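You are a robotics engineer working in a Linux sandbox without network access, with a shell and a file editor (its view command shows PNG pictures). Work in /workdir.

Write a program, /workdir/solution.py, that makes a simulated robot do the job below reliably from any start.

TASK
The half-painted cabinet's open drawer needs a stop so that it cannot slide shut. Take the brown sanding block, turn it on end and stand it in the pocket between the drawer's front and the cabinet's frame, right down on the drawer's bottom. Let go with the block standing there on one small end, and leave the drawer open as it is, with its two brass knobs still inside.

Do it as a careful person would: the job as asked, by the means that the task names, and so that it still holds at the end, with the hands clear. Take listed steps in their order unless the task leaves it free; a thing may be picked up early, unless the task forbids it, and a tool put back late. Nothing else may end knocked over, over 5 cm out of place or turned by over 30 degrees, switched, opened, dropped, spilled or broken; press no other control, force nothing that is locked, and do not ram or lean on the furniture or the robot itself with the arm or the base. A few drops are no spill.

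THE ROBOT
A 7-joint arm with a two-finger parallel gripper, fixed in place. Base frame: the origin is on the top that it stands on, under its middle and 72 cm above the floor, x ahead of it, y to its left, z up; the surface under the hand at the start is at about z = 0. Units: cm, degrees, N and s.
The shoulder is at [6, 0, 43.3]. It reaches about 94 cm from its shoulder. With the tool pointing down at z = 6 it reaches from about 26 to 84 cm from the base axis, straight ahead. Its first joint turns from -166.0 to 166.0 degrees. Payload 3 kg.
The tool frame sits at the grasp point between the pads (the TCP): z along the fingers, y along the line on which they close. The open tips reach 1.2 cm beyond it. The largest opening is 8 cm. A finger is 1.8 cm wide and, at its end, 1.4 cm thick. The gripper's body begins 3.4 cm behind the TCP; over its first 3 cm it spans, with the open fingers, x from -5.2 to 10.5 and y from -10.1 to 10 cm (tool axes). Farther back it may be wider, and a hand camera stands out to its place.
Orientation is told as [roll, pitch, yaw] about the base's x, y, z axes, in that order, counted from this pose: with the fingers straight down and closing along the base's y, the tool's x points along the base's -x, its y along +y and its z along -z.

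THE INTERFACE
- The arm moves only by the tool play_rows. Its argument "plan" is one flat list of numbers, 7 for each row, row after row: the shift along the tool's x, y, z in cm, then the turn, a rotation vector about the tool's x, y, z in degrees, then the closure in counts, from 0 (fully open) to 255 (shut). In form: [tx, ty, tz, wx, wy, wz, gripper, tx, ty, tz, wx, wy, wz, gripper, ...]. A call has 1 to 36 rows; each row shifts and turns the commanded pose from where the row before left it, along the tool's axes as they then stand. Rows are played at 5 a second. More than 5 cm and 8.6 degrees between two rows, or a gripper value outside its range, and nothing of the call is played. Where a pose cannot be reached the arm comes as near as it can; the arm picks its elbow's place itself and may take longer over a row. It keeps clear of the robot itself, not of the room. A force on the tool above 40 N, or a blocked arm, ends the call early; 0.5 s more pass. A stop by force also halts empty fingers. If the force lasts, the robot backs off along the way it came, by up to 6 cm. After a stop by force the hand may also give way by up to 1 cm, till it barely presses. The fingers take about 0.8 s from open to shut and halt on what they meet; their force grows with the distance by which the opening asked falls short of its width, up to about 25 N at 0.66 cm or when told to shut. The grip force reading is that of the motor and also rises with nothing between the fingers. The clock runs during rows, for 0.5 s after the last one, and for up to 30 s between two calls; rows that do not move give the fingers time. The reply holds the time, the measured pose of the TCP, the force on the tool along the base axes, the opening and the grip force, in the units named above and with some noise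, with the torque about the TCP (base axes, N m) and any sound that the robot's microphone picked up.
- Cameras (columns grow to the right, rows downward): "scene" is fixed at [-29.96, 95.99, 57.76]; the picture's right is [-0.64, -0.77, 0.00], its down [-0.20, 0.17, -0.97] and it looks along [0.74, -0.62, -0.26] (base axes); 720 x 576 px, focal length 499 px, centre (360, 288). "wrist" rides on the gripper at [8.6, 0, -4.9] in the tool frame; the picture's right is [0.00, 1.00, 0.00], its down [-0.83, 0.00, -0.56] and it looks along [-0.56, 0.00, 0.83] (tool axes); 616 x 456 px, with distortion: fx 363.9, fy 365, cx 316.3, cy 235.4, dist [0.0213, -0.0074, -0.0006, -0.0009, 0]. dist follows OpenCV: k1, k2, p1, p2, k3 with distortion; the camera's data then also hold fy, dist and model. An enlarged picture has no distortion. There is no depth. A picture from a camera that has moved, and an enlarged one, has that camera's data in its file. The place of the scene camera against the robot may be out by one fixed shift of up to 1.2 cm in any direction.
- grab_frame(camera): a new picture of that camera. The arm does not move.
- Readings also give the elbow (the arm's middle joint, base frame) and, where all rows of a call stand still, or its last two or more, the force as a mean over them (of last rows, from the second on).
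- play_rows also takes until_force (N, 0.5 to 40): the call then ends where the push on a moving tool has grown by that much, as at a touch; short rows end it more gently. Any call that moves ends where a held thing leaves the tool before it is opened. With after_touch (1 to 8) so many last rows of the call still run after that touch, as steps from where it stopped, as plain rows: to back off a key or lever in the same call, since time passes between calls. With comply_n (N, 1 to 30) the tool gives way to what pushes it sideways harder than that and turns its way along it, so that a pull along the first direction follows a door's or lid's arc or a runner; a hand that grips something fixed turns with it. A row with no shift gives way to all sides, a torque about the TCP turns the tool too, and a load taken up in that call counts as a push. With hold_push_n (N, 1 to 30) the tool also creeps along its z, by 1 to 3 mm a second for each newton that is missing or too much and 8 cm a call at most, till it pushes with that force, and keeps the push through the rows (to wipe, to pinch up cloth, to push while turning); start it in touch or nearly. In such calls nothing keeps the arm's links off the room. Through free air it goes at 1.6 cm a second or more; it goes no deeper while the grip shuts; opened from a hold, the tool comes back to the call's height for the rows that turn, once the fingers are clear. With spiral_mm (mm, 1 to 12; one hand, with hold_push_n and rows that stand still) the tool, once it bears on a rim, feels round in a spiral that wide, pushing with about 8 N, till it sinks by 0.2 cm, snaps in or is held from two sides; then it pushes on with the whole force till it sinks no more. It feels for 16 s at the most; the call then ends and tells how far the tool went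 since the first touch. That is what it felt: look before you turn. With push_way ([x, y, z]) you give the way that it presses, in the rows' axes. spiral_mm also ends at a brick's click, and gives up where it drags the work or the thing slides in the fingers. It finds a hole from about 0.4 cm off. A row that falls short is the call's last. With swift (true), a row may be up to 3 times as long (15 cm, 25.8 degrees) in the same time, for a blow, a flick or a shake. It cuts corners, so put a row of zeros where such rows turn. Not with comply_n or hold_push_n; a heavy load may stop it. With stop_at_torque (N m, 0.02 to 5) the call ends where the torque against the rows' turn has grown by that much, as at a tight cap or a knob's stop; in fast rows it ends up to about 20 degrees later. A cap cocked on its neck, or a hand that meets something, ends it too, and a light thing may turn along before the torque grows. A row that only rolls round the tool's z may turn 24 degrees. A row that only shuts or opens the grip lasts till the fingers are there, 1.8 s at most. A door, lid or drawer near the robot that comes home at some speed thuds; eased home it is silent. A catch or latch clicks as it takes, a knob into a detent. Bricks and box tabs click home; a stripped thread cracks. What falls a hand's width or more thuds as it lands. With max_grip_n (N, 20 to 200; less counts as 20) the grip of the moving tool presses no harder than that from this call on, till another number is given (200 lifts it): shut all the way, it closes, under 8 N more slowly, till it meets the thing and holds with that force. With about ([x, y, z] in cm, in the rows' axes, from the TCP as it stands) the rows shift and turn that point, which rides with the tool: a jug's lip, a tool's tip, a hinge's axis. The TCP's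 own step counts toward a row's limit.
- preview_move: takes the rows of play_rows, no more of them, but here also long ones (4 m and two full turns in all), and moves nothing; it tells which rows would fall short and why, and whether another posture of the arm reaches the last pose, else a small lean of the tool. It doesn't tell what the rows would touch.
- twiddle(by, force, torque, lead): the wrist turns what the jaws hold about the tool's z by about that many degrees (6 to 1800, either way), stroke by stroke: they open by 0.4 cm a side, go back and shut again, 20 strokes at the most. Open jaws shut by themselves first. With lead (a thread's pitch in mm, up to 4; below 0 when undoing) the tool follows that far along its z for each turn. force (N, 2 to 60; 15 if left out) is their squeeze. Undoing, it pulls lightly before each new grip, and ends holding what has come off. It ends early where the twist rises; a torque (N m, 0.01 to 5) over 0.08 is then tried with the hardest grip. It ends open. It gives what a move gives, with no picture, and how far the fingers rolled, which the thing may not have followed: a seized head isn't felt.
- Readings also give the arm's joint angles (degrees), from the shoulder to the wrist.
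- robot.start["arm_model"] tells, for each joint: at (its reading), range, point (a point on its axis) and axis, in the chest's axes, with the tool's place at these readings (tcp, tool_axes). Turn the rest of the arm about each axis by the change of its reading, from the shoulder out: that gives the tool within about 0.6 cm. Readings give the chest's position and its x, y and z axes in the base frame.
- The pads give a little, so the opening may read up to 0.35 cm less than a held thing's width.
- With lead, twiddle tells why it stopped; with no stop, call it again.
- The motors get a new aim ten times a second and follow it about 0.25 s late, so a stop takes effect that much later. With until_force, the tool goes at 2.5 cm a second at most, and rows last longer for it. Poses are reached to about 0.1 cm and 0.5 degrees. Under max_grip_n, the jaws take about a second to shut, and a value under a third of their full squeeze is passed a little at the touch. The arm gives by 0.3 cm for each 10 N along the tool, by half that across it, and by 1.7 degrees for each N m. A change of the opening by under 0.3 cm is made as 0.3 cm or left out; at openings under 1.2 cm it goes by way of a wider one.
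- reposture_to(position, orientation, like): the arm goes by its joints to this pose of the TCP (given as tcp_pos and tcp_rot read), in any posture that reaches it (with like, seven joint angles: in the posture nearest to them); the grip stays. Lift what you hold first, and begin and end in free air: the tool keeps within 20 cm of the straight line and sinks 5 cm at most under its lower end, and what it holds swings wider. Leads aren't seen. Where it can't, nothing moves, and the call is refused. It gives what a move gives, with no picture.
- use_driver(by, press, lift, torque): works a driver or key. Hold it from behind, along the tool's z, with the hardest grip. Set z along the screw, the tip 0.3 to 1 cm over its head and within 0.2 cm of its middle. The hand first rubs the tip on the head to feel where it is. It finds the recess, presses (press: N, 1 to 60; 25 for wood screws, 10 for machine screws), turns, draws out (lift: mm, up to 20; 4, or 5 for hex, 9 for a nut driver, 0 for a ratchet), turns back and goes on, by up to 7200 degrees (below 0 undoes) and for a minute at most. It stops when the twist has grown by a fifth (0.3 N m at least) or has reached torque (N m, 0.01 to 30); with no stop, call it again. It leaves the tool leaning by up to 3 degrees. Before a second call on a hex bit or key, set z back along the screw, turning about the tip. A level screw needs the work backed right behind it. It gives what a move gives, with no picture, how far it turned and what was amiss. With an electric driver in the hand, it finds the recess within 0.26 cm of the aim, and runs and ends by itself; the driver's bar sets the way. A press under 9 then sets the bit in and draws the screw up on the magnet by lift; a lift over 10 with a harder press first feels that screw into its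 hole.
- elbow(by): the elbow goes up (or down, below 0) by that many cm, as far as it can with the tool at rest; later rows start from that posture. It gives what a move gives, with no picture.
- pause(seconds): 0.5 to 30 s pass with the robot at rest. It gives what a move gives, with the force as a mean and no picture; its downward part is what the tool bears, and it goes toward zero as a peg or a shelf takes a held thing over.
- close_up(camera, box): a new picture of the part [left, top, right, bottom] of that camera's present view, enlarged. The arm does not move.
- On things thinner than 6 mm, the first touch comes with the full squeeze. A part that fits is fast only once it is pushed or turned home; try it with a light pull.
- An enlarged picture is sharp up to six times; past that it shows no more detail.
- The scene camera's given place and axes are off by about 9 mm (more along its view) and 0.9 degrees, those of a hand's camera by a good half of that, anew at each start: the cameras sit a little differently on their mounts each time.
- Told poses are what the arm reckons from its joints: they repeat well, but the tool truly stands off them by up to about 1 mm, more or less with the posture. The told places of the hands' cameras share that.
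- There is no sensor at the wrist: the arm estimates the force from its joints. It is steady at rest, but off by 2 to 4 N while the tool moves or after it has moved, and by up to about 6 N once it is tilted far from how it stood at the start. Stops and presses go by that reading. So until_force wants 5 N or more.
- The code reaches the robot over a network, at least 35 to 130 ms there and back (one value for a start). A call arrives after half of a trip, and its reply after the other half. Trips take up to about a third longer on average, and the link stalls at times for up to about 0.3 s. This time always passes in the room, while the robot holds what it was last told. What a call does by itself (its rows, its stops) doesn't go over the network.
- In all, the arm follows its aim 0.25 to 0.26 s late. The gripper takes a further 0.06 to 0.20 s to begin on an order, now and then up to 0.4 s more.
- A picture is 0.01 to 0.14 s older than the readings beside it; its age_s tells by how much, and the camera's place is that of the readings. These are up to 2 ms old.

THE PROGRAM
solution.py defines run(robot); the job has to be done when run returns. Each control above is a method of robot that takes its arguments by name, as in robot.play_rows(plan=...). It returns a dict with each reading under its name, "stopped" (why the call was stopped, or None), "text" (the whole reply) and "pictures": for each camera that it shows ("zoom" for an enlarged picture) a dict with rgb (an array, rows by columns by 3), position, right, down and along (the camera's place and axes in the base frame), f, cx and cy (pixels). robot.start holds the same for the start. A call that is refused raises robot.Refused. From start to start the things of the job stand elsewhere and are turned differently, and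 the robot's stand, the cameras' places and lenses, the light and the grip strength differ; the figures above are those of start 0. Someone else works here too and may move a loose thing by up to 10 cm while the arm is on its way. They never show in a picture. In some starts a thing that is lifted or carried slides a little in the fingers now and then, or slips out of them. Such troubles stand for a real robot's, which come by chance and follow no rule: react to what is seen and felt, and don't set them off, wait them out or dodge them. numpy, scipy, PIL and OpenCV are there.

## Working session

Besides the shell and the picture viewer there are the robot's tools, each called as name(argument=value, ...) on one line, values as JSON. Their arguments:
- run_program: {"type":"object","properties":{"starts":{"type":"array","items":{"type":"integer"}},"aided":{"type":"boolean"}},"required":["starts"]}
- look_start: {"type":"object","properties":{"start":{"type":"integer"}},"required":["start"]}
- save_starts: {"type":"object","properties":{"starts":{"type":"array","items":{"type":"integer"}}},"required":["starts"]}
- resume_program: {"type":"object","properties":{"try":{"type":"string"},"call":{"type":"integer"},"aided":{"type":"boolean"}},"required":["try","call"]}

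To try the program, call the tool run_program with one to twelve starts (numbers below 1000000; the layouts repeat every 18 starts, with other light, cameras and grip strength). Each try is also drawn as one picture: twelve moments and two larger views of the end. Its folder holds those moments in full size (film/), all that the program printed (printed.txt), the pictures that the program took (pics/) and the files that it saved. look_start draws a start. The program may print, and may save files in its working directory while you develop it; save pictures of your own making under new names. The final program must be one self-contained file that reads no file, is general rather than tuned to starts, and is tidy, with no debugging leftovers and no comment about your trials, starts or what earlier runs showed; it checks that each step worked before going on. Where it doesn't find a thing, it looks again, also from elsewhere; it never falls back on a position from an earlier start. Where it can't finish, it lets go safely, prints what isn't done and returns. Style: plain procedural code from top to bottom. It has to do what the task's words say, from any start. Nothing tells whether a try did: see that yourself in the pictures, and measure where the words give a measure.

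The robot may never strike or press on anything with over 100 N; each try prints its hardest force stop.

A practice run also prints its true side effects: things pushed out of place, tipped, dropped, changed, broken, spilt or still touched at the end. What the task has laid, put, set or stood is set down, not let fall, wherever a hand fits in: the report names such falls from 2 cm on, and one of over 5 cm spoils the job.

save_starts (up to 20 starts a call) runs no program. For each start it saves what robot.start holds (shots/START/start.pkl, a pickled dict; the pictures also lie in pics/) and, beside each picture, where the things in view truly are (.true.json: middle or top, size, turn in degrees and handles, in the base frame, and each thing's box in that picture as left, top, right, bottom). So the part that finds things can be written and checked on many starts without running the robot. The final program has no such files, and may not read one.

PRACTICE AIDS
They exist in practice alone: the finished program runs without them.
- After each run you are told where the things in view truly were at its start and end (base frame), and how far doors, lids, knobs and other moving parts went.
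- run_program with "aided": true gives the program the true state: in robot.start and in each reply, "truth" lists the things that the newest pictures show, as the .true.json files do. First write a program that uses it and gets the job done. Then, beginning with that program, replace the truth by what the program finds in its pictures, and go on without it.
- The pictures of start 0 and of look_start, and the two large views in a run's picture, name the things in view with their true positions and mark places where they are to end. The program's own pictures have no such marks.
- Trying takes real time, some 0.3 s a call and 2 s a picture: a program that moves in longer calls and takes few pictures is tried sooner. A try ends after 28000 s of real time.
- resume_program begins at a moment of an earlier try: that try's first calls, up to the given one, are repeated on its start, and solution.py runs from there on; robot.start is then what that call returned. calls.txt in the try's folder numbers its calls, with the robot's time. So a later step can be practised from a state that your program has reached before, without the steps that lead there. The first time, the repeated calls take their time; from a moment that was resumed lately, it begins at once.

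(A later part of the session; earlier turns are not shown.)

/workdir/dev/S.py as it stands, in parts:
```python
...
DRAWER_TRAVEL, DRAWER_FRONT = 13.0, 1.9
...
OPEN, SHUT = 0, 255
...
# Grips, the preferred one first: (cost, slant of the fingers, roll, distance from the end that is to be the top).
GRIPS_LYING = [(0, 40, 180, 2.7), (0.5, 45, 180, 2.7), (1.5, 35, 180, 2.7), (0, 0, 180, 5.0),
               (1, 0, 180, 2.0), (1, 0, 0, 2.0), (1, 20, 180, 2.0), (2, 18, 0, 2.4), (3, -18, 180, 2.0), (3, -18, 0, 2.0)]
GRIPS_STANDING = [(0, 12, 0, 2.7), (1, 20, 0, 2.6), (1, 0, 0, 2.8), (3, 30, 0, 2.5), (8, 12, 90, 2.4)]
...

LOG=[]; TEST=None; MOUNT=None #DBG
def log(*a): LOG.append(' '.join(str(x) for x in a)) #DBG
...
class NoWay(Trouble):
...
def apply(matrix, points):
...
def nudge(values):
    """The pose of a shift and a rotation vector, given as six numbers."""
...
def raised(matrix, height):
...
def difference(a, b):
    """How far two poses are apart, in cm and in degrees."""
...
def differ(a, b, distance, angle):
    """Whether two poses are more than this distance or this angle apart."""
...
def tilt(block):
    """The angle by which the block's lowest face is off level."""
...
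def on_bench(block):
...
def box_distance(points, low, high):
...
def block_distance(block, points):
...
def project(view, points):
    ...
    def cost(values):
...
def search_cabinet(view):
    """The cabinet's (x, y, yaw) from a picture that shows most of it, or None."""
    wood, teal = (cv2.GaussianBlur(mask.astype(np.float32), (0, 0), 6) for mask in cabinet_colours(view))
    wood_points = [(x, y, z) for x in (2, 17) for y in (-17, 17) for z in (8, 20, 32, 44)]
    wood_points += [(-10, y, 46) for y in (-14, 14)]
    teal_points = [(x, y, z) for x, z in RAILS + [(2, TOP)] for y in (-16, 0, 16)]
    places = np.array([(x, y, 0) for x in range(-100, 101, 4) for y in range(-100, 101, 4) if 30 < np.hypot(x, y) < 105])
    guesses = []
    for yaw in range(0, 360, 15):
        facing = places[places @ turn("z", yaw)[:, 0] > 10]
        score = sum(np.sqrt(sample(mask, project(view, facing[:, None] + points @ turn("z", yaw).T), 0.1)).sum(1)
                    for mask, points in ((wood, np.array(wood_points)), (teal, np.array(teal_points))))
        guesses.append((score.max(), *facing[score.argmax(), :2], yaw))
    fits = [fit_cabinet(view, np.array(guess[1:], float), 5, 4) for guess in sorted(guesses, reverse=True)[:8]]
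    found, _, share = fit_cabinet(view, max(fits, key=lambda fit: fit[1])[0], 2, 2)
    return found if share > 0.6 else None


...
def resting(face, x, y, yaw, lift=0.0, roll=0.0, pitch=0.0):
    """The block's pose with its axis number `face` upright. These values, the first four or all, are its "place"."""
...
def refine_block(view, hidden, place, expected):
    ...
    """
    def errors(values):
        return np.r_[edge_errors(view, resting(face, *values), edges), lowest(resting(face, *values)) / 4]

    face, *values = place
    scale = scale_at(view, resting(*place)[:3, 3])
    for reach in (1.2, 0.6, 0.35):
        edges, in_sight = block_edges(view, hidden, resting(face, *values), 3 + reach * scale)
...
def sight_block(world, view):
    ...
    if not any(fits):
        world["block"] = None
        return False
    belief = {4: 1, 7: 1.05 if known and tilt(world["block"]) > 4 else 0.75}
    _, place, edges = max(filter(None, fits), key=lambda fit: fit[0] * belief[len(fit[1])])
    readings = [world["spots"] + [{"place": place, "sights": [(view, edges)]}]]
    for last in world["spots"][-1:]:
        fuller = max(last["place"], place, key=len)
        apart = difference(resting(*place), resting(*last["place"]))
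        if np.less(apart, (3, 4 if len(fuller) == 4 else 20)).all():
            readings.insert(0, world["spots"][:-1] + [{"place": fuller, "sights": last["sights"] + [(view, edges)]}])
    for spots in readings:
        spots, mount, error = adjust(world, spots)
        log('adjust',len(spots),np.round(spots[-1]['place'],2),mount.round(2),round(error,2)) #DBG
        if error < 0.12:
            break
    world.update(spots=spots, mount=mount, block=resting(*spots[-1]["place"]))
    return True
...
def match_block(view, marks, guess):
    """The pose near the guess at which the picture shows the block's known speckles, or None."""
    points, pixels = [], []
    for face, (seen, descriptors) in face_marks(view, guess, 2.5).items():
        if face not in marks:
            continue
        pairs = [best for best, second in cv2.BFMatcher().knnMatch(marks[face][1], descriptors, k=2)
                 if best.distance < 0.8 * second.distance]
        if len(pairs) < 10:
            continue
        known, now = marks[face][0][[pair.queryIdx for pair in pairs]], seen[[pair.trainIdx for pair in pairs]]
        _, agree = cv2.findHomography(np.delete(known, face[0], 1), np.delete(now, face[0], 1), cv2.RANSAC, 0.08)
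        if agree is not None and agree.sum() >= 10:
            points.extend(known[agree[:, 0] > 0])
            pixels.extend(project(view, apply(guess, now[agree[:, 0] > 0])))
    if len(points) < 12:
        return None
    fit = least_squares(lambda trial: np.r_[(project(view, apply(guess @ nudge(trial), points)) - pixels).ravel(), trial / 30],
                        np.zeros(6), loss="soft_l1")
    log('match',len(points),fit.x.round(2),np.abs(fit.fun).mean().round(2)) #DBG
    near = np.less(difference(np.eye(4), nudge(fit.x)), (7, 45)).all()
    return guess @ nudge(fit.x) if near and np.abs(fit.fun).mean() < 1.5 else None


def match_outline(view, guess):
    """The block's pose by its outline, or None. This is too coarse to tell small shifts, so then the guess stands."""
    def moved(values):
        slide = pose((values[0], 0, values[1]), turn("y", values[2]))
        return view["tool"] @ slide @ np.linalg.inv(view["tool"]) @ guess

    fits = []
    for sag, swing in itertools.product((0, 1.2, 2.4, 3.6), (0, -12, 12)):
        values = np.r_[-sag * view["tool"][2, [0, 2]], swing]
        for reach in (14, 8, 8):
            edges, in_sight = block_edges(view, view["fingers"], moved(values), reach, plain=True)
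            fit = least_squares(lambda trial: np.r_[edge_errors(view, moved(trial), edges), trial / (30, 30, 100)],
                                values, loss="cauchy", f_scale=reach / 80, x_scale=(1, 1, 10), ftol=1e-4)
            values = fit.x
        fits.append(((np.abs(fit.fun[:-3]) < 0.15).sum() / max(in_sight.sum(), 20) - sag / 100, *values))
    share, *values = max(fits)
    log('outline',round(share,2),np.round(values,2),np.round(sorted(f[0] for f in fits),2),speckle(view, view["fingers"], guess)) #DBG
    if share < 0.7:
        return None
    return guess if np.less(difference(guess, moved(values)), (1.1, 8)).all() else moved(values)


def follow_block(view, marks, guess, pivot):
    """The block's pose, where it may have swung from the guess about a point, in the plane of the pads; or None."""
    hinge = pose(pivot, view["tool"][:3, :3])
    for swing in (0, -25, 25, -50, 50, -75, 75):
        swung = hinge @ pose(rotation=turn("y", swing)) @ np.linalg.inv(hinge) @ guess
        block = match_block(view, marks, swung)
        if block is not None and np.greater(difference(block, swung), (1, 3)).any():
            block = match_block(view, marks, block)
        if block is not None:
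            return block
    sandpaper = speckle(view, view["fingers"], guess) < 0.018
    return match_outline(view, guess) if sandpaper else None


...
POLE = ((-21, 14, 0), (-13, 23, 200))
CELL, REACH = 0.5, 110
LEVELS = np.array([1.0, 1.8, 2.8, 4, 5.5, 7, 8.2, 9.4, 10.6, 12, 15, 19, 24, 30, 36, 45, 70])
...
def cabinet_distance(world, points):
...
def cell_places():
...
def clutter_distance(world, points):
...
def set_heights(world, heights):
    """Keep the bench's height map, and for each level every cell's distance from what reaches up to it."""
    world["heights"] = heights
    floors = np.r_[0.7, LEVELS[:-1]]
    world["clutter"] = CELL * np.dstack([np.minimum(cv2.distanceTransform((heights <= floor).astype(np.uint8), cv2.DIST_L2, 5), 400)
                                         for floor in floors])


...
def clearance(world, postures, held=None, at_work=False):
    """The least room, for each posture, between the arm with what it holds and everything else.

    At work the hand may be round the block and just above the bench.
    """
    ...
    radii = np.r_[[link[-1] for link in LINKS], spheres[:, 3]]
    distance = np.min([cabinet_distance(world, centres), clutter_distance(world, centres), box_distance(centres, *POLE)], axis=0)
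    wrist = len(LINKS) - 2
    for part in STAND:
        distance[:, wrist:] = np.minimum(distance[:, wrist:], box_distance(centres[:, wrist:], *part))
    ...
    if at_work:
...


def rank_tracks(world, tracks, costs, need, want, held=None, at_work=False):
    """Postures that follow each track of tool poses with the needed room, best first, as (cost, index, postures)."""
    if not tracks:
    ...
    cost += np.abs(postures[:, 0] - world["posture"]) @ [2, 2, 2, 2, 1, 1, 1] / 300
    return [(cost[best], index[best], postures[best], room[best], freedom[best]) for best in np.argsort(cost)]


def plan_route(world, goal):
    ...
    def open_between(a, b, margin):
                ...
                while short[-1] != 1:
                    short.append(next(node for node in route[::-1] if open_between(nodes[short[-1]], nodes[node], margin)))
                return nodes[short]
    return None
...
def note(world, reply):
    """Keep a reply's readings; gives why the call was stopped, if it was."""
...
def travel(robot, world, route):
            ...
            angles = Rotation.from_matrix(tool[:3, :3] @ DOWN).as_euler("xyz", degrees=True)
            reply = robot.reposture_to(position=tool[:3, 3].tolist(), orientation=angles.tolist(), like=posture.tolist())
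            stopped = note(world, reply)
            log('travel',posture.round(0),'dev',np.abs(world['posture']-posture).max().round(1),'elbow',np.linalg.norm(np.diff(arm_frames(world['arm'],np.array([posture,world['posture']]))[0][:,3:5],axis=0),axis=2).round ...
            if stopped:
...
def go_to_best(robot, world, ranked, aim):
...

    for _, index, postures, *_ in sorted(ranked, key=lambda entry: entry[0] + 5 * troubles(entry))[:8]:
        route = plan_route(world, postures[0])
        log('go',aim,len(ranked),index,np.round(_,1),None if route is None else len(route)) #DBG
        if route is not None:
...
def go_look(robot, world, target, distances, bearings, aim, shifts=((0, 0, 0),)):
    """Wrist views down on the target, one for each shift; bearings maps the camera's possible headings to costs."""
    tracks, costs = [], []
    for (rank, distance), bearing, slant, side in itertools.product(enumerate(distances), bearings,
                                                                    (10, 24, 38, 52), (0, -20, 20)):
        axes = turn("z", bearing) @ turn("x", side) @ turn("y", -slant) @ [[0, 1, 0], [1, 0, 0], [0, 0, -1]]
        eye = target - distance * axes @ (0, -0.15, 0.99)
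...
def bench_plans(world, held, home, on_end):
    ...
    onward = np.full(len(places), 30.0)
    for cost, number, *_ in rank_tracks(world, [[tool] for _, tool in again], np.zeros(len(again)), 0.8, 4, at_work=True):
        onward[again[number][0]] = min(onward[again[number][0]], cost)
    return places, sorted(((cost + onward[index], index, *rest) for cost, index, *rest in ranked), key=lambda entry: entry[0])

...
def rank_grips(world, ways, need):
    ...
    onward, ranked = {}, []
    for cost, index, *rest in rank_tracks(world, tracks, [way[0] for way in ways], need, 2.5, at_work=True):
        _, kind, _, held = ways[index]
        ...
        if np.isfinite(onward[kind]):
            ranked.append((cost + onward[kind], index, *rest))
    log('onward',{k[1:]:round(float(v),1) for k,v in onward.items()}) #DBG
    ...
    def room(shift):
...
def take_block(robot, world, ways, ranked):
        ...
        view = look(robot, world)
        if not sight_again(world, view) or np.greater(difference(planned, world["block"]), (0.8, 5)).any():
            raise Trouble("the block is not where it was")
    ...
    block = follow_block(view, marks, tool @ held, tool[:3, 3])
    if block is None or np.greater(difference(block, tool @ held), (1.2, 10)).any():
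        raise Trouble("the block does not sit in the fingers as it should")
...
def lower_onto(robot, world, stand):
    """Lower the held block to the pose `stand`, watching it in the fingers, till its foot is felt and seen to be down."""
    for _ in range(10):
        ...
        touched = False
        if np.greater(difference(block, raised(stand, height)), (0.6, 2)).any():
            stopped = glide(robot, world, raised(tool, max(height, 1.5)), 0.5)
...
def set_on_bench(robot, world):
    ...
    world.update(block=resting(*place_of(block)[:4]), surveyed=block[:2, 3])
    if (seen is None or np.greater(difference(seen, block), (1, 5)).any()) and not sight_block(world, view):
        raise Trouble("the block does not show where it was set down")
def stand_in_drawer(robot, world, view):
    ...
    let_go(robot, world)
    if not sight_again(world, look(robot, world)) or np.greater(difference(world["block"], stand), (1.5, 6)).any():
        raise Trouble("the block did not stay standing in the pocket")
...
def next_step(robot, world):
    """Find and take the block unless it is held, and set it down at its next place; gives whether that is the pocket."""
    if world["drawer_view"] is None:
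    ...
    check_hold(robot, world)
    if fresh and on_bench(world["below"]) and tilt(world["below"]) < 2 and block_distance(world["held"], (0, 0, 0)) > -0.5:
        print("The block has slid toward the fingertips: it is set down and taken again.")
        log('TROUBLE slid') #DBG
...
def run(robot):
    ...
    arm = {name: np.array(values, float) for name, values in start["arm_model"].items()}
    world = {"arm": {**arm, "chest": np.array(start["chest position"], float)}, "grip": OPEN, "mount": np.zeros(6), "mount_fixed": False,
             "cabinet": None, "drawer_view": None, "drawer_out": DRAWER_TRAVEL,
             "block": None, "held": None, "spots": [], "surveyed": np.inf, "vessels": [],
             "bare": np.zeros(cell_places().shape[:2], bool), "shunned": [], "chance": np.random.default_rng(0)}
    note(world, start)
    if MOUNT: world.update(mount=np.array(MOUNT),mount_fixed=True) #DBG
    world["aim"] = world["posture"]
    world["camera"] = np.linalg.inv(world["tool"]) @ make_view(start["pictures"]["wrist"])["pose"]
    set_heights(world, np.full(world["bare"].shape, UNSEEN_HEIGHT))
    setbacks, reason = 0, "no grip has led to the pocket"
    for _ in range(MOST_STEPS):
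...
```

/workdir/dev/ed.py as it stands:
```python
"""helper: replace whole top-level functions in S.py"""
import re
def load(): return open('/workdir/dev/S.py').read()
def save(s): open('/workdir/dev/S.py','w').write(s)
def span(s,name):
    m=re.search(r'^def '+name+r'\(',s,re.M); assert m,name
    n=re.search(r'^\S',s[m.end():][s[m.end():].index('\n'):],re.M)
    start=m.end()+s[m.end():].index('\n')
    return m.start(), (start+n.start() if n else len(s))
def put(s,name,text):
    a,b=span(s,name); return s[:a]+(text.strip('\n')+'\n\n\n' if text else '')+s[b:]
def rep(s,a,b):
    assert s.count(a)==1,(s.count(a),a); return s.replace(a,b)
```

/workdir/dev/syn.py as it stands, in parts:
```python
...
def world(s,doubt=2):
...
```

```bash
cd /workdir/dev; cat > e2.py <<'EOF'
from ed import *
s=load()
s=rep(s,'''        apart = difference(resting(*place), resting(*last["place"]))
        if np.less(apart, (3, 4 if len(fuller) == 4 else 20)).all():''','''        if not differ(resting(*place), resting(*last["place"]), 3, 4 if len(fuller) == 4 else 20):''')
s=rep(s,'''    fit = least_squares(lambda trial: np.r_[(project(view, apply(guess @ nudge(trial), points)) - pixels).ravel(), trial / 30],
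                        np.zeros(6), loss="soft_l1")
''','''
    def errors(values):
        return np.r_[(project(view, apply(guess @ nudge(values), points)) - pixels).ravel(), values / 30]

    fit = least_squares(errors, np.zeros(6), loss="soft_l1")
''')
s=rep(s,'''    near = np.less(difference(np.eye(4), nudge(fit.x)), (7, 45)).all()
    return guess @ nudge(fit.x) if near and np.abs(fit.fun).mean() < 1.5 else None''','''    block = guess @ nudge(fit.x)
    return None if differ(guess, block, 7, 45) or np.abs(fit.fun).mean() > 1.5 else block''')
s=rep(s,'''    return guess if np.less(difference(guess, moved(values)), (1.1, 8)).all() else moved(values)''','''    return moved(values) if differ(guess, moved(values), 1.1, 8) else guess''')
s=rep(s,'np.greater(difference(block, swung), (1, 3)).any()','differ(block, swung, 1, 3)')
s=rep(s,'np.greater(difference(planned, world["block"]), (0.8, 5)).any()','differ(planned, world["block"], 0.8, 5)')
s=rep(s,'np.greater(difference(block, tool @ held), (1.2, 10)).any()','differ(block, tool @ held, 1.2, 10)')
s=rep(s,'np.greater(difference(block, raised(stand, height)), (0.6, 2)).any()','differ(block, raised(stand, height), 0.6, 2)')
s=rep(s,'np.greater(difference(seen, block), (1, 5)).any()','differ(seen, block, 1, 5)')
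s=rep(s,'np.greater(difference(world["block"], stand), (1.5, 6)).any()','differ(world["block"], stand, 1.5, 6)')
# long lines
s=rep(s,'''GRIPS_LYING = [(0, 40, 180, 2.7), (0.5, 45, 180, 2.7), (1.5, 35, 180, 2.7), (0, 0, 180, 5.0),
               (1, 0, 180, 2.0), (1, 0, 0, 2.0), (1, 20, 180, 2.0), (2, 18, 0, 2.4), (3, -18, 180, 2.0), (3, -18, 0, 2.0)]''',
'''GRIPS_LYING = [(0, 40, 180, 2.7), (0.5, 45, 180, 2.7), (1.5, 35, 180, 2.7), (0, 0, 180, 5.0), (1, 0, 180, 2.0),
               (1, 0, 0, 2.0), (1, 20, 180, 2.0), (2, 18, 0, 2.4), (3, -18, 180, 2.0), (3, -18, 0, 2.0)]''')
s=rep(s,'''    places = np.array([(x, y, 0) for x in range(-100, 101, 4) for y in range(-100, 101, 4) if 30 < np.hypot(x, y) < 105])
''','''    grid = itertools.product(range(-100, 101, 4), repeat=2)
    places = np.array([(x, y, 0) for x, y in grid if 30 < np.hypot(x, y) < 105])
''')
s=rep(s,'''    world["heights"] = heights
    floors = np.r_[0.7, LEVELS[:-1]]
    world["clutter"] = CELL * np.dstack([np.minimum(cv2.distanceTransform((heights <= floor).astype(np.uint8), cv2.DIST_L2, 5), 400)
                                         for floor in floors])''','''    distances = [cv2.distanceTransform((heights <= floor).astype(np.uint8), cv2.DIST_L2, 5)
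                 for floor in np.r_[0.7, LEVELS[:-1]]]
    world.update(heights=heights, clutter=CELL * np.minimum(np.dstack(distances), 400))''')
s=rep(s,'''    distance = np.min([cabinet_distance(world, centres), clutter_distance(world, centres), box_distance(centres, *POLE)], axis=0)
''','''    distance = np.min([cabinet_distance(world, centres), clutter_distance(world, centres),
                       box_distance(centres, *POLE)], axis=0)
''')
s=rep(s,'''                    short.append(next(node for node in route[::-1] if open_between(nodes[short[-1]], nodes[node], margin)))
''','''                    here = nodes[short[-1]]
                    short.append(next(node for node in route[::-1] if open_between(here, nodes[node], margin)))
''')
s=rep(s,'''            reply = robot.reposture_to(position=tool[:3, 3].tolist(), orientation=angles.tolist(), like=posture.tolist())
            stopped = note(world, reply)
''','''            stopped = note(world, robot.reposture_to(position=tool[:3, 3].tolist(), orientation=angles.tolist(),
                                                     like=posture.tolist()))
''')
s=rep(s,'''    return [(cost[best], index[best], postures[best], room[best], freedom[best]) for best in np.argsort(cost)]''',
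'''    for b in range(len(cost)): ROOM[postures[b].tobytes()]=(room[b],freedom[b]) #DBG
    return [(cost[best], index[best], postures[best]) for best in np.argsort(cost)]''')
s=rep(s,'LOG=[]; TEST=None; MOUNT=None #DBG','LOG=[]; TEST=None; MOUNT=None; ROOM={} #DBG')
s=rep(s,'''    for _, index, postures, *_ in sorted(''','''    for _, index, postures in sorted(''')
s=rep(s,'''len(ranked),index,np.round(_,1),None''','''len(ranked),index,np.round(ROOM.get(postures.tobytes(),(9,9)),1),None''')
s=rep(s,'''    for cost, number, *_ in rank_tracks(world, [[tool] for _, tool in again], np.zeros(len(again)), 0.8, 4, at_work=True):
        onward[again[number][0]] = min(onward[again[number][0]], cost)
    return places, sorted(((cost + onward[index], index, *rest) for cost, index, *rest in ranked), key=lambda entry: entry[0])''',
'''    for cost, number, _ in rank_tracks(world, [[tool] for _, tool in again], [0] * len(again), 0.8, 4, at_work=True):
        onward[again[number][0]] = min(onward[again[number][0]], cost)
    ranked = [(cost + onward[index], index, postures) for cost, index, postures in ranked]
    return places, sorted(ranked, key=lambda entry: entry[0])''')
s=rep(s,'''    for cost, index, *rest in rank_tracks(world, tracks, [way[0]''','''    for cost, index, postures in rank_tracks(world, tracks, [way[0]''')
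s=rep(s,'''ranked.append((cost + onward[kind], index, *rest))''','''ranked.append((cost + onward[kind], index, postures))''')
s=rep(s,'''    tracks, costs = [], []
    for (rank, shift), along, way, slant, roll in itertools.product(
            enumerate(shifts[:2]), (0, -4, 4) if face else (0,), range(0, 360, 30), (10, 30, 48), (0, 35, -35, 180, 145, 215)):
''','''    offsets = (0, -4, 4) if face else (0,)
    hands = itertools.product(range(0, 360, 30), (10, 30, 48), (0, 35, -35, 180, 145, 215))
    tracks, costs = [], []
    for (rank, shift), along, (way, slant, roll) in itertools.product(enumerate(shifts[:2]), offsets, hands):
''')
s=rep(s,'''"""Lower the held block to the pose `stand`, watching it in the fingers, till its foot is felt and seen to be down."""''',
'''"""Lower the held block to the pose `stand`, watching it in the fingers, till it is felt and seen to be down."""''')
s=rep(s,'''"""Find and take the block unless it is held, and set it down at its next place; gives whether that is the pocket."""''',
'''"""Find and take the block unless it is held, and set it at its next place; gives whether that is the pocket."""''')
s=rep(s,'''    world = {"arm": {**arm, "chest": np.array(start["chest position"], float)}, "grip": OPEN, "mount": np.zeros(6), "mount_fixed": False,
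             "cabinet": None, "drawer_view": None, "drawer_out": DRAWER_TRAVEL,
             "block": None, "held": None, "spots": [], "surveyed": np.inf, "vessels": [],
             "bare": np.zeros(cell_places().shape[:2], bool), "shunned": [], "chance": np.random.default_rng(0)}
''','''    world = {
        "arm": {**arm, "chest": np.array(start["chest position"], float)}, "grip": OPEN,
        "mount": np.zeros(6), "mount_fixed": False,  # how the wrist camera sits off its told pose
        "cabinet": None, "drawer_view": None, "drawer_out": DRAWER_TRAVEL,
        "block": None, "held": None,  # the block's pose: in the base frame while loose, in the tool's while held
        "spots": [],  # the places where the block has been seen, each with its sights
        "surveyed": np.inf, "vessels": [], "bare": np.zeros(cell_places().shape[:2], bool),
        "shunned": [], "chance": np.random.default_rng(0),
    }
''')
save(s)
EOF
python e2.py; awk 'length>120 && !/#DBG/ {print FILENAME": "FNR": "length}' S.py
cat > mk.py <<'EOF'
"""make the release file from S.py"""
import sys,re
out=[]
for l in open('/workdir/dev/S.py').read().split('\n'):
    if l.rstrip().endswith('#DBG'): continue
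    if l.startswith('#REL'): l=l[4:]
    out.append(l)
t='\n'.join(out).rstrip('\n')+'\n'
open(sys.argv[1] if len(sys.argv)>1 else '/workdir/dev/final.py','w').write(t)
compile(t,'x','exec')
import ast
tree=ast.parse(t)
names=[n.name for n in tree.body if isinstance(n,(ast.FunctionDef,ast.ClassDef))]
for n in tree.body:
    if isinstance(n,ast.Assign):
        for x in ast.walk(n.targets[0]):
            if isinstance(x,ast.Name): names.append(x.id)
    if isinstance(n,(ast.Import,ast.ImportFrom)):
        names+= [(a.asname or a.name) for a in n.names]
used=[x.id for x in ast.walk(tree) if isinstance(x,ast.Name) and isinstance(x.ctx,ast.Load)]
print('unused globals',[n for n in names if n not in used])
import builtins
for f in tree.body:
    if isinstance(f,ast.FunctionDef):
        st={x.id for x in ast.walk(f) if isinstance(x,ast.Name) and isinstance(x.ctx,ast.Store)}|{a.arg for x in ast.walk(f) if isinstance(x,ast.arguments) for a in x.args+([x.kwarg] if x.kwarg else [])}|{x.name for x in ast.walk(f) if isinstance(x,(ast.FunctionDef,ast.ExceptHandler)) and x is not f and x.name}
        ld={x.id for x in ast.walk(f) if isinstance(x,ast.Name) and isinstance(x.ctx,ast.Load)}
        if st-ld-{'_'}: print(f.name,'unused',st-ld-{'_'})
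        und=ld-st-set(names)-set(dir(builtins))
        if und: print(f.name,'undefined',und)
print(len(out),'lines')
EOF
python mk.py; cat summ.py
```

```text
S.py: 1379: 123
unused globals ['run']
1458 lines
import sys,glob,re
for d in sorted(glob.glob(f'/workdir/runs/{sys.argv[1]}_start*'),key=lambda d:int(d.split('start')[1])):
    out=[];last='';room=99;nm=9999;sl=[];pre=''
    for l in open(d+'/log.txt'):
        l=l.strip()
        if l[:1]=='@': last=l
        if l[:4]=='grip': out.append('G'+l[l.index(',')+1:].replace(' ','').strip(')'))
        if l[:5]=='MOVED': out.append(l)
        if l[:6]=='travel': room=min(room,float(l.split('[')[-1][:-1]))
        if l[:5]=='match':
            n=[float(x) for x in re.findall(r'-?\d+\.?\d*',l)]; nm=min(nm,int(n[0]))
            if max(map(abs,n[1:4]))>0.3 or max(map(abs,n[4:7]))>2: out.append('slide'+str([round(x,1) for x in n[1:7]]).replace(' ',''))
        if l[:7]=='TROUBLE': out.append('!'+l[8:36]+' z'+last.split(']')[0].split()[-1])
        if l[:5]=='final': out.append(l)
    print(d.split('start')[1],f'room{room} m{nm}',' '.join(out))
```

```bash
cd /workdir/dev; cat > e3.py <<'EOF'
from ed import *
s=load()
s=rep(s,'''    if fresh and on_bench(world["below"]) and tilt(world["below"]) < 2 and block_distance(world["held"], (0, 0, 0)) > -0.5:
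''','''    by_the_tips = block_distance(world["held"], (0, 0, 0)) > -0.5
    if fresh and by_the_tips and on_bench(world["below"]) and tilt(world["below"]) < 2:
''')
save(s)
EOF
python e3.py; python mk.py; cp S.py ../solution.py
```

```text
unused globals ['run']
1459 lines
```

run_program(starts=[18,19,20,21,22,23,24,25,26])

```text
start 18: the program ran to its end; ended at 132 s after 87 calls; force stops 0; side effects: none; picture: runs/021_start18/film.png
truly, at the start (base frame, cm): sanding block middle [37.3, 63.5, 1.5], turned -136.0 degrees
truly, at the end (base frame, cm): sanding block middle [46.7, 35.4, 47.9], turned -180.0 degrees; wet paint brush middle [54.6, 22.7, 53.7], turned 91.0 degrees; spare brass knob middle [45.0, 25.0, 43.7], turned -90.0 degrees; cabinet drawer middle [45.7, 35.2, 45.1], slid to 13.0 (shut 0.0, open 13.0); brass drop pull middle [36.0, 35.1, 44.4], turned to 0.0 degrees (shut 0.0, open 150.0); spare brass knob middle [45.0, 46.0, 43.7], turned -90.0 degrees; mirrored cabinet middle [61.5, 35.2, 34.1], turned -90.0 degrees
truly, parts that move: brass drop pull turns from 0 (shut) to 150 (open) degrees: 0 at the start, 0 to 0 on the way, 0 at the end; cabinet drawer slides from 0 (shut) to 130 (open) mm: 130 at the start, 130 to 130 on the way, 130 at the end; mirror door turns from 0 (shut) to 120 (open) degrees: 0 at the start, 0 to 0 on the way, 0 at the end; desk fan speed dial turns from 0 (shut) to 120 (open) degrees: 0 at the start, 0 to 0 on the way, 0 at the end; desk fan vanes turns from 0 (shut) to 180 (open) degrees: 0 at the start, 0 to 0 on the way, 0 at the end
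Done: the block stands in the pocket, and the drawer is open with both knobs in it.

start 19: the program ran to its end; ended at 187 s after 118 calls; force stops 0; side effects: none; picture: runs/021_start19/film.png
truly, at the start (base frame, cm): sanding block middle [52.8, -40.7, 1.5], turned 150.0 degrees; brass drop pull middle [25.1, -36.0, 44.4], turned to 0.0 degrees (shut 0.0, open 150.0); cabinet drawer middle [25.2, -45.7, 45.1], slid to 13.0 (shut 0.0, open 13.0)
truly, at the end (base frame, cm): sanding block middle [25.4, -46.8, 47.9], turned 90.0 degrees; drawer top [25.2, -46.5, 42.4], turned 180.0 degrees; wet paint brush middle [12.7, -54.6, 53.7], turned 1.0 degrees; cabinet drawer middle [25.2, -45.7, 45.1], slid to 13.0 (shut 0.0, open 13.0); brass drop pull middle [25.1, -36.0, 44.4], turned to 0.0 degrees (shut 0.0, open 150.0); spare brass knob middle [15.0, -45.0, 43.7], turned 180.0 degrees; spare brass knob middle [36.0, -45.0, 43.7], turned 180.0 degrees
truly, parts that move: brass drop pull turns from 0 (shut) to 150 (open) degrees: 0 at the start, 0 to 0 on the way, 0 at the end; cabinet drawer slides from 0 (shut) to 130 (open) mm: 130 at the start, 130 to 130 on the way, 130 at the end; mirror door turns from 0 (shut) to 120 (open) degrees: 0 at the start, 0 to 0 on the way, 0 at the end
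Done: the block stands in the pocket, and the drawer is open with both knobs in it.

start 20: the program ran to its end; ended at 173 s after 109 calls; force stops 0; side effects: none; picture: runs/021_start20/film.png
truly, at the start (base frame, cm): sanding block middle [74.6, 14.7, 1.5], turned 110.0 degrees; brass drop pull middle [46.7, -4.1, 44.4], turned to 0.0 degrees (shut 0.0, open 150.0)
truly, at the end (base frame, cm): sanding block middle [54.6, -11.8, 47.9], turned 135.0 degrees; drawer top [54.3, -11.5, 42.4], turned -135.0 degrees; wet paint brush middle [51.1, -26.1, 53.7], turned 46.0 degrees; cabinet drawer middle [53.7, -10.9, 45.1], slid to 13.0 (shut 0.0, open 13.0); brass drop pull middle [46.7, -4.1, 44.4], turned to 0.0 degrees (shut 0.0, open 150.0); spare brass knob middle [46.0, -17.7, 43.7], turned -135.0 degrees; spare brass knob middle [60.8, -2.8, 43.7], turned -135.0 degrees
truly, parts that move: brass drop pull turns from 0 (shut) to 150 (open) degrees: 0 at the start, 0 to 0 on the way, 0 at the end; cabinet drawer slides from 0 (shut) to 130 (open) mm: 130 at the start, 130 to 130 on the way, 130 at the end; mirror door turns from 0 (shut) to 120 (open) degrees: 0 at the start, 0 to 0 on the way, 0 at the end; desk fan vanes turns from 0 (shut) to 180 (open) degrees: 0 at the start, 0 to 0 on the way, 0 at the end; desk fan speed dial turns from 0 (shut) to 120 (open) degrees: 0 at the start, 0 to 0 on the way, 0 at the end
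Setback: the block is not where it was.
Done: the block stands in the pocket, and the drawer is open with both knobs in it.

start 21: the program ran to its end; ended at 141 s after 89 calls; force stops 0; side effects: none; picture: runs/021_start21/film.png
truly, at the start (base frame, cm): sanding block middle [39.4, 59.7, 1.5], turned -48.0 degrees; drawer top [46.5, 30.2, 42.4], turned -90.0 degrees; wet paint brush middle [54.6, 17.7, 53.7], turned 91.0 degrees; spare brass knob middle [45.0, 20.0, 43.7], turned -90.0 degrees; cabinet drawer middle [45.7, 30.2, 45.1], slid to 13.0 (shut 0.0, open 13.0); brass drop pull middle [36.0, 30.1, 44.4], turned to 0.0 degrees (shut 0.0, open 150.0); spare brass knob middle [45.0, 41.0, 43.7], turned -90.0 degrees; mirrored cabinet middle [61.5, 30.2, 34.1], turned -90.0 degrees; mirror door middle [52.9, 30.2, 25.1], turned to 0.0 degrees (shut 0.0, open 120.0)
truly, at the end (base frame, cm): sanding block middle [46.6, 30.2, 47.9], turned 0.0 degrees; drawer top [46.5, 30.2, 42.4], turned -90.0 degrees; wet paint brush middle [54.6, 17.7, 53.7], turned 91.0 degrees; cabinet drawer middle [45.7, 30.2, 45.1], slid to 13.0 (shut 0.0, open 13.0); brass drop pull middle [36.0, 30.1, 44.4], turned to -0.0 degrees (shut 0.0, open 150.0); spare brass knob middle [45.0, 20.0, 43.7], turned -90.0 degrees; spare brass knob middle [45.0, 41.0, 43.7], turned -90.0 degrees
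truly, parts that move: cabinet drawer slides from 0 (shut) to 130 (open) mm: 130 at the start, 130 to 130 on the way, 130 at the end; brass drop pull turns from 0 (shut) to 150 (open) degrees: 0 at the start, 0 to 0 on the way, -0 at the end; mirror door turns from 0 (shut) to 120 (open) degrees: 0 at the start, 0 to 0 on the way, 0 at the end; water mister trigger turns from 0 (shut) to 20 (open) degrees: -0 at the start, -0 to -0 on the way, -0 at the end
Done: the block stands in the pocket, and the drawer is open with both knobs in it.

start 22: the program ran to its end; ended at 178 s after 114 calls; force stops 0; side effects: none; picture: runs/021_start22/film.png
truly, at the start (base frame, cm): sanding block middle [36.0, 49.1, 1.5], turned -156.0 degrees; brass drop pull middle [36.0, 25.1, 44.4], turned to 0.0 degrees (shut 0.0, open 150.0); cabinet drawer middle [45.7, 25.2, 45.1], slid to 13.0 (shut 0.0, open 13.0); wet paint brush middle [54.6, 12.7, 53.7], turned 91.0 degrees
truly, at the end (base frame, cm): sanding block middle [46.8, 25.3, 47.9], turned 0.0 degrees; drawer top [46.5, 25.2, 42.4], turned -90.0 degrees; wet paint brush middle [54.6, 12.7, 53.7], turned 91.0 degrees; cabinet drawer middle [45.7, 25.2, 45.1], slid to 13.0 (shut 0.0, open 13.0); brass drop pull middle [36.0, 25.1, 44.4], turned to -0.0 degrees (shut 0.0, open 150.0); spare brass knob middle [45.0, 15.0, 43.7], turned -90.0 degrees; spare brass knob middle [45.0, 36.0, 43.7], turned -90.0 degrees
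truly, parts that move: brass drop pull turns from 0 (shut) to 150 (open) degrees: 0 at the start, 0 to 0 on the way, -0 at the end; cabinet drawer slides from 0 (shut) to 130 (open) mm: 130 at the start, 130 to 130 on the way, 130 at the end; mirror door turns from 0 (shut) to 120 (open) degrees: 0 at the start, 0 to 0 on the way, 0 at the end; desk fan speed dial turns from 0 (shut) to 120 (open) degrees: 0 at the start, 0 to 0 on the way, 0 at the end; desk fan vanes turns from 0 (shut) to 180 (open) degrees: 0 at the start, 0 to 0 on the way, 0 at the end
Setback: the block has slipped out of the fingers.
Done: the block stands in the pocket, and the drawer is open with both knobs in it.

start 23: the program ran to its end; ended at 142 s after 93 calls; force stops 0; side effects: none; picture: runs/021_start23/film.png
truly, at the start (base frame, cm): sanding block middle [53.7, 4.7, 1.5], turned 121.0 degrees; spare brass knob middle [66.5, -2.8, 43.7], turned -45.0 degrees; brass drop pull middle [67.8, -16.9, 44.4], turned to 0.0 degrees (shut 0.0, open 150.0)
truly, at the end (base frame, cm): sanding block middle [75.3, -9.3, 47.9], turned -135.0 degrees; spare brass knob middle [66.5, -2.8, 43.7], turned -45.0 degrees; wet paint brush middle [89.7, -12.5, 53.7], turned 136.0 degrees; cabinet drawer middle [74.5, -10.0, 45.1], slid to 13.0 (shut 0.0, open 13.0); brass drop pull middle [67.8, -16.9, 44.4], turned to 0.0 degrees (shut 0.0, open 150.0); spare brass knob middle [81.3, -17.7, 43.7], turned -45.0 degrees
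truly, parts that move: brass drop pull turns from 0 (shut) to 150 (open) degrees: 0 at the start, 0 to 0 on the way, 0 at the end; cabinet drawer slides from 0 (shut) to 130 (open) mm: 130 at the start, 130 to 130 on the way, 130 at the end; desk fan vanes turns from 0 (shut) to 180 (open) degrees: 0 at the start, 0 to 0 on the way, 0 at the end; mirror door turns from 0 (shut) to 120 (open) degrees: 0 at the start, 0 to 0 on the way, 0 at the end; desk fan speed dial turns from 0 (shut) to 120 (open) degrees: 0 at the start, 0 to 0 on the way, 0 at the end
Done: the block stands in the pocket, and the drawer is open with both knobs in it.

start 24: the program ran to its end; ended at 201 s after 134 calls; force stops 0; side effects: none; picture: runs/021_start24/film.png
truly, at the start (base frame, cm): sanding block middle [66.6, 9.8, 1.5], turned -175.0 degrees; brass drop pull middle [43.2, -7.7, 44.4], turned to 0.0 degrees (shut 0.0, open 150.0); cabinet drawer middle [50.1, -14.4, 45.1], slid to 13.0 (shut 0.0, open 13.0); wet paint brush middle [47.6, -29.6, 53.7], turned 46.0 degrees
truly, at the end (base frame, cm): sanding block middle [50.9, -15.3, 47.9], turned -45.0 degrees; drawer top [50.7, -15.0, 42.4], turned -135.0 degrees; wet paint brush middle [47.6, -29.6, 53.7], turned 46.0 degrees; cabinet drawer middle [50.1, -14.4, 45.1], slid to 13.0 (shut 0.0, open 13.0); brass drop pull middle [43.2, -7.7, 44.4], turned to 0.0 degrees (shut 0.0, open 150.0); spare brass knob middle [42.4, -21.2, 43.7], turned -135.0 degrees; spare brass knob middle [57.3, -6.4, 43.7], turned -135.0 degrees
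truly, parts that move: brass drop pull turns from 0 (shut) to 150 (open) degrees: 0 at the start, 0 to 0 on the way, 0 at the end; cabinet drawer slides from 0 (shut) to 130 (open) mm: 130 at the start, 130 to 130 on the way, 130 at the end; mirror door turns from 0 (shut) to 120 (open) degrees: 0 at the start, 0 to 0 on the way, 0 at the end; desk fan vanes turns from 0 (shut) to 180 (open) degrees: 0 at the start, 0 to 0 on the way, 0 at the end; desk fan speed dial turns from 0 (shut) to 120 (open) degrees: 0 at the start, 0 to 0 on the way, 0 at the end
Setback: the block has slipped out of the fingers.
Done: the block stands in the pocket, and the drawer is open with both knobs in it.

start 25: the program ran to its end; ended at 199 s after 137 calls; force stops 0; side effects: none; picture: runs/021_start25/film.png
truly, at the start (base frame, cm): sanding block middle [74.7, 14.2, 1.5], turned 9.0 degrees; brass drop pull middle [46.7, -4.1, 44.4], turned to 0.0 degrees (shut 0.0, open 150.0)
truly, at the end (base frame, cm): sanding block middle [54.1, -11.6, 47.9], turned 135.0 degrees; wet paint brush middle [51.1, -26.1, 53.7], turned 46.0 degrees; cabinet drawer middle [53.7, -10.9, 45.1], slid to 13.0 (shut 0.0, open 13.0); brass drop pull middle [46.7, -4.1, 44.4], turned to 0.0 degrees (shut 0.0, open 150.0); spare brass knob middle [46.0, -17.7, 43.7], turned -135.0 degrees; spare brass knob middle [60.8, -2.8, 43.7], turned -135.0 degrees
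truly, parts that move: brass drop pull turns from 0 (shut) to 150 (open) degrees: 0 at the start, 0 to 0 on the way, 0 at the end; cabinet drawer slides from 0 (shut) to 130 (open) mm: 130 at the start, 130 to 130 on the way, 130 at the end; mirror door turns from 0 (shut) to 120 (open) degrees: 0 at the start, 0 to 0 on the way, 0 at the end; desk fan speed dial turns from 0 (shut) to 120 (open) degrees: 0 at the start, 0 to 0 on the way, 0 at the end; desk fan vanes turns from 0 (shut) to 180 (open) degrees: 0 at the start, 0 to 0 on the way, 0 at the end
The block has slid toward the fingertips: it is set down and taken again.
Setback: the block has slipped out of the fingers.
Done: the block stands in the pocket, and the drawer is open with both knobs in it.

start 26: the program ran to its end; ended at 178 s after 110 calls; force stops 0; side effects: none; picture: runs/021_start26/film.png
truly, at the start (base frame, cm): sanding block middle [68.8, 7.6, 1.5], turned 10.0 degrees; brass drop pull middle [43.2, -7.7, 44.4], turned to 0.0 degrees (shut 0.0, open 150.0); cabinet drawer middle [50.1, -14.4, 45.1], slid to 13.0 (shut 0.0, open 13.0); wet paint brush middle [47.6, -29.6, 53.7], turned 46.0 degrees
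truly, at the end (base frame, cm): sanding block middle [51.0, -15.4, 47.9], turned 135.0 degrees; drawer top [50.7, -15.0, 42.4], turned -135.0 degrees; wet paint brush middle [47.6, -29.6, 53.7], turned 46.0 degrees; cabinet drawer middle [50.1, -14.4, 45.1], slid to 13.0 (shut 0.0, open 13.0); brass drop pull middle [43.2, -7.7, 44.4], turned to 0.0 degrees (shut 0.0, open 150.0); spare brass knob middle [42.4, -21.2, 43.7], turned -135.0 degrees; spare brass knob middle [57.3, -6.4, 43.7], turned -135.0 degrees
truly, parts that move: brass drop pull turns from 0 (shut) to 150 (open) degrees: 0 at the start, 0 to 0 on the way, 0 at the end; cabinet drawer slides from 0 (shut) to 130 (open) mm: 130 at the start, 130 to 130 on the way, 130 at the end; mirror door turns from 0 (shut) to 120 (open) degrees: 0 at the start, 0 to 0 on the way, 0 at the end; desk fan vanes turns from 0 (shut) to 180 (open) degrees: 0 at the start, 0 to 0 on the way, 0 at the end; desk fan speed dial turns from 0 (shut) to 120 (open) degrees: 0 at the start, 0 to 0 on the way, 0 at the end
Setback: the block is not where it was.
Done: the block stands in the pocket, and the drawer is open with both knobs in it.
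```

```bash
cd /workdir/dev; python summ.py 021
```

```text
18 room1.2 m57 G18,0,2.4 G12,0,2.7 final [-5.55  0.   48.06] 0.1
19 room2.0 m43 G0,180,2.0 slide[-0.1,-0.0,0.5,-0.4,-0.2,0.1] G40,180,2.7 G12,0,2.7 final [-5.33  0.09 48.03] 0.3
20 room2.8 m110 G0,0,2.0 !the block is not where it wa z6.45 G35,180,2.7 G12,0,2.7 final [-5.21  0.02 48.08] 0.0
21 room3.0 m39 G35,180,2.7 G12,0,2.7 final [-5.45 -0.02 48.05] 0.2
22 room3.1 m81 G18,0,2.4 !the block has slipped out of z12.91 G12,0,2.7 final [-5.39 -0.02 48.  ] 0.1
23 room3.2 m123 G40,180,2.7 G12,0,2.7 final [-5.53 -0.   48.15] 0.2
24 room0.9 m119 G35,180,2.7 !the block has slipped out of z9.39 G20,180,2.0 slide[0.0,-0.0,0.3,-0.3,0.2,0.0] G40,180,2.7 G20,0,2.6 final [-5.5   0.02 48.06] 0.4
25 room2.9 m186 G0,180,5.0 slide[-0.0,-0.0,0.4,0.1,-0.0,-0.0] G40,180,2.7 G12,0,2.7 slide[2.9,0.1,-0.1,0.8,-0.1,0.3] !slid z15.73 !the block has slipped out of z12.71 G12,0,2.7 slide[2.1,0.0,0.1,-0.4,0.0,0.1] final [-5.54  0.02 48.13] 0.1
26 room0.8 m146 G18,0,2.4 !the block is not where it wa z6.46 G40,180,2.7 G12,0,2.7 final [-5.41 -0.   48.18] 0.1
```

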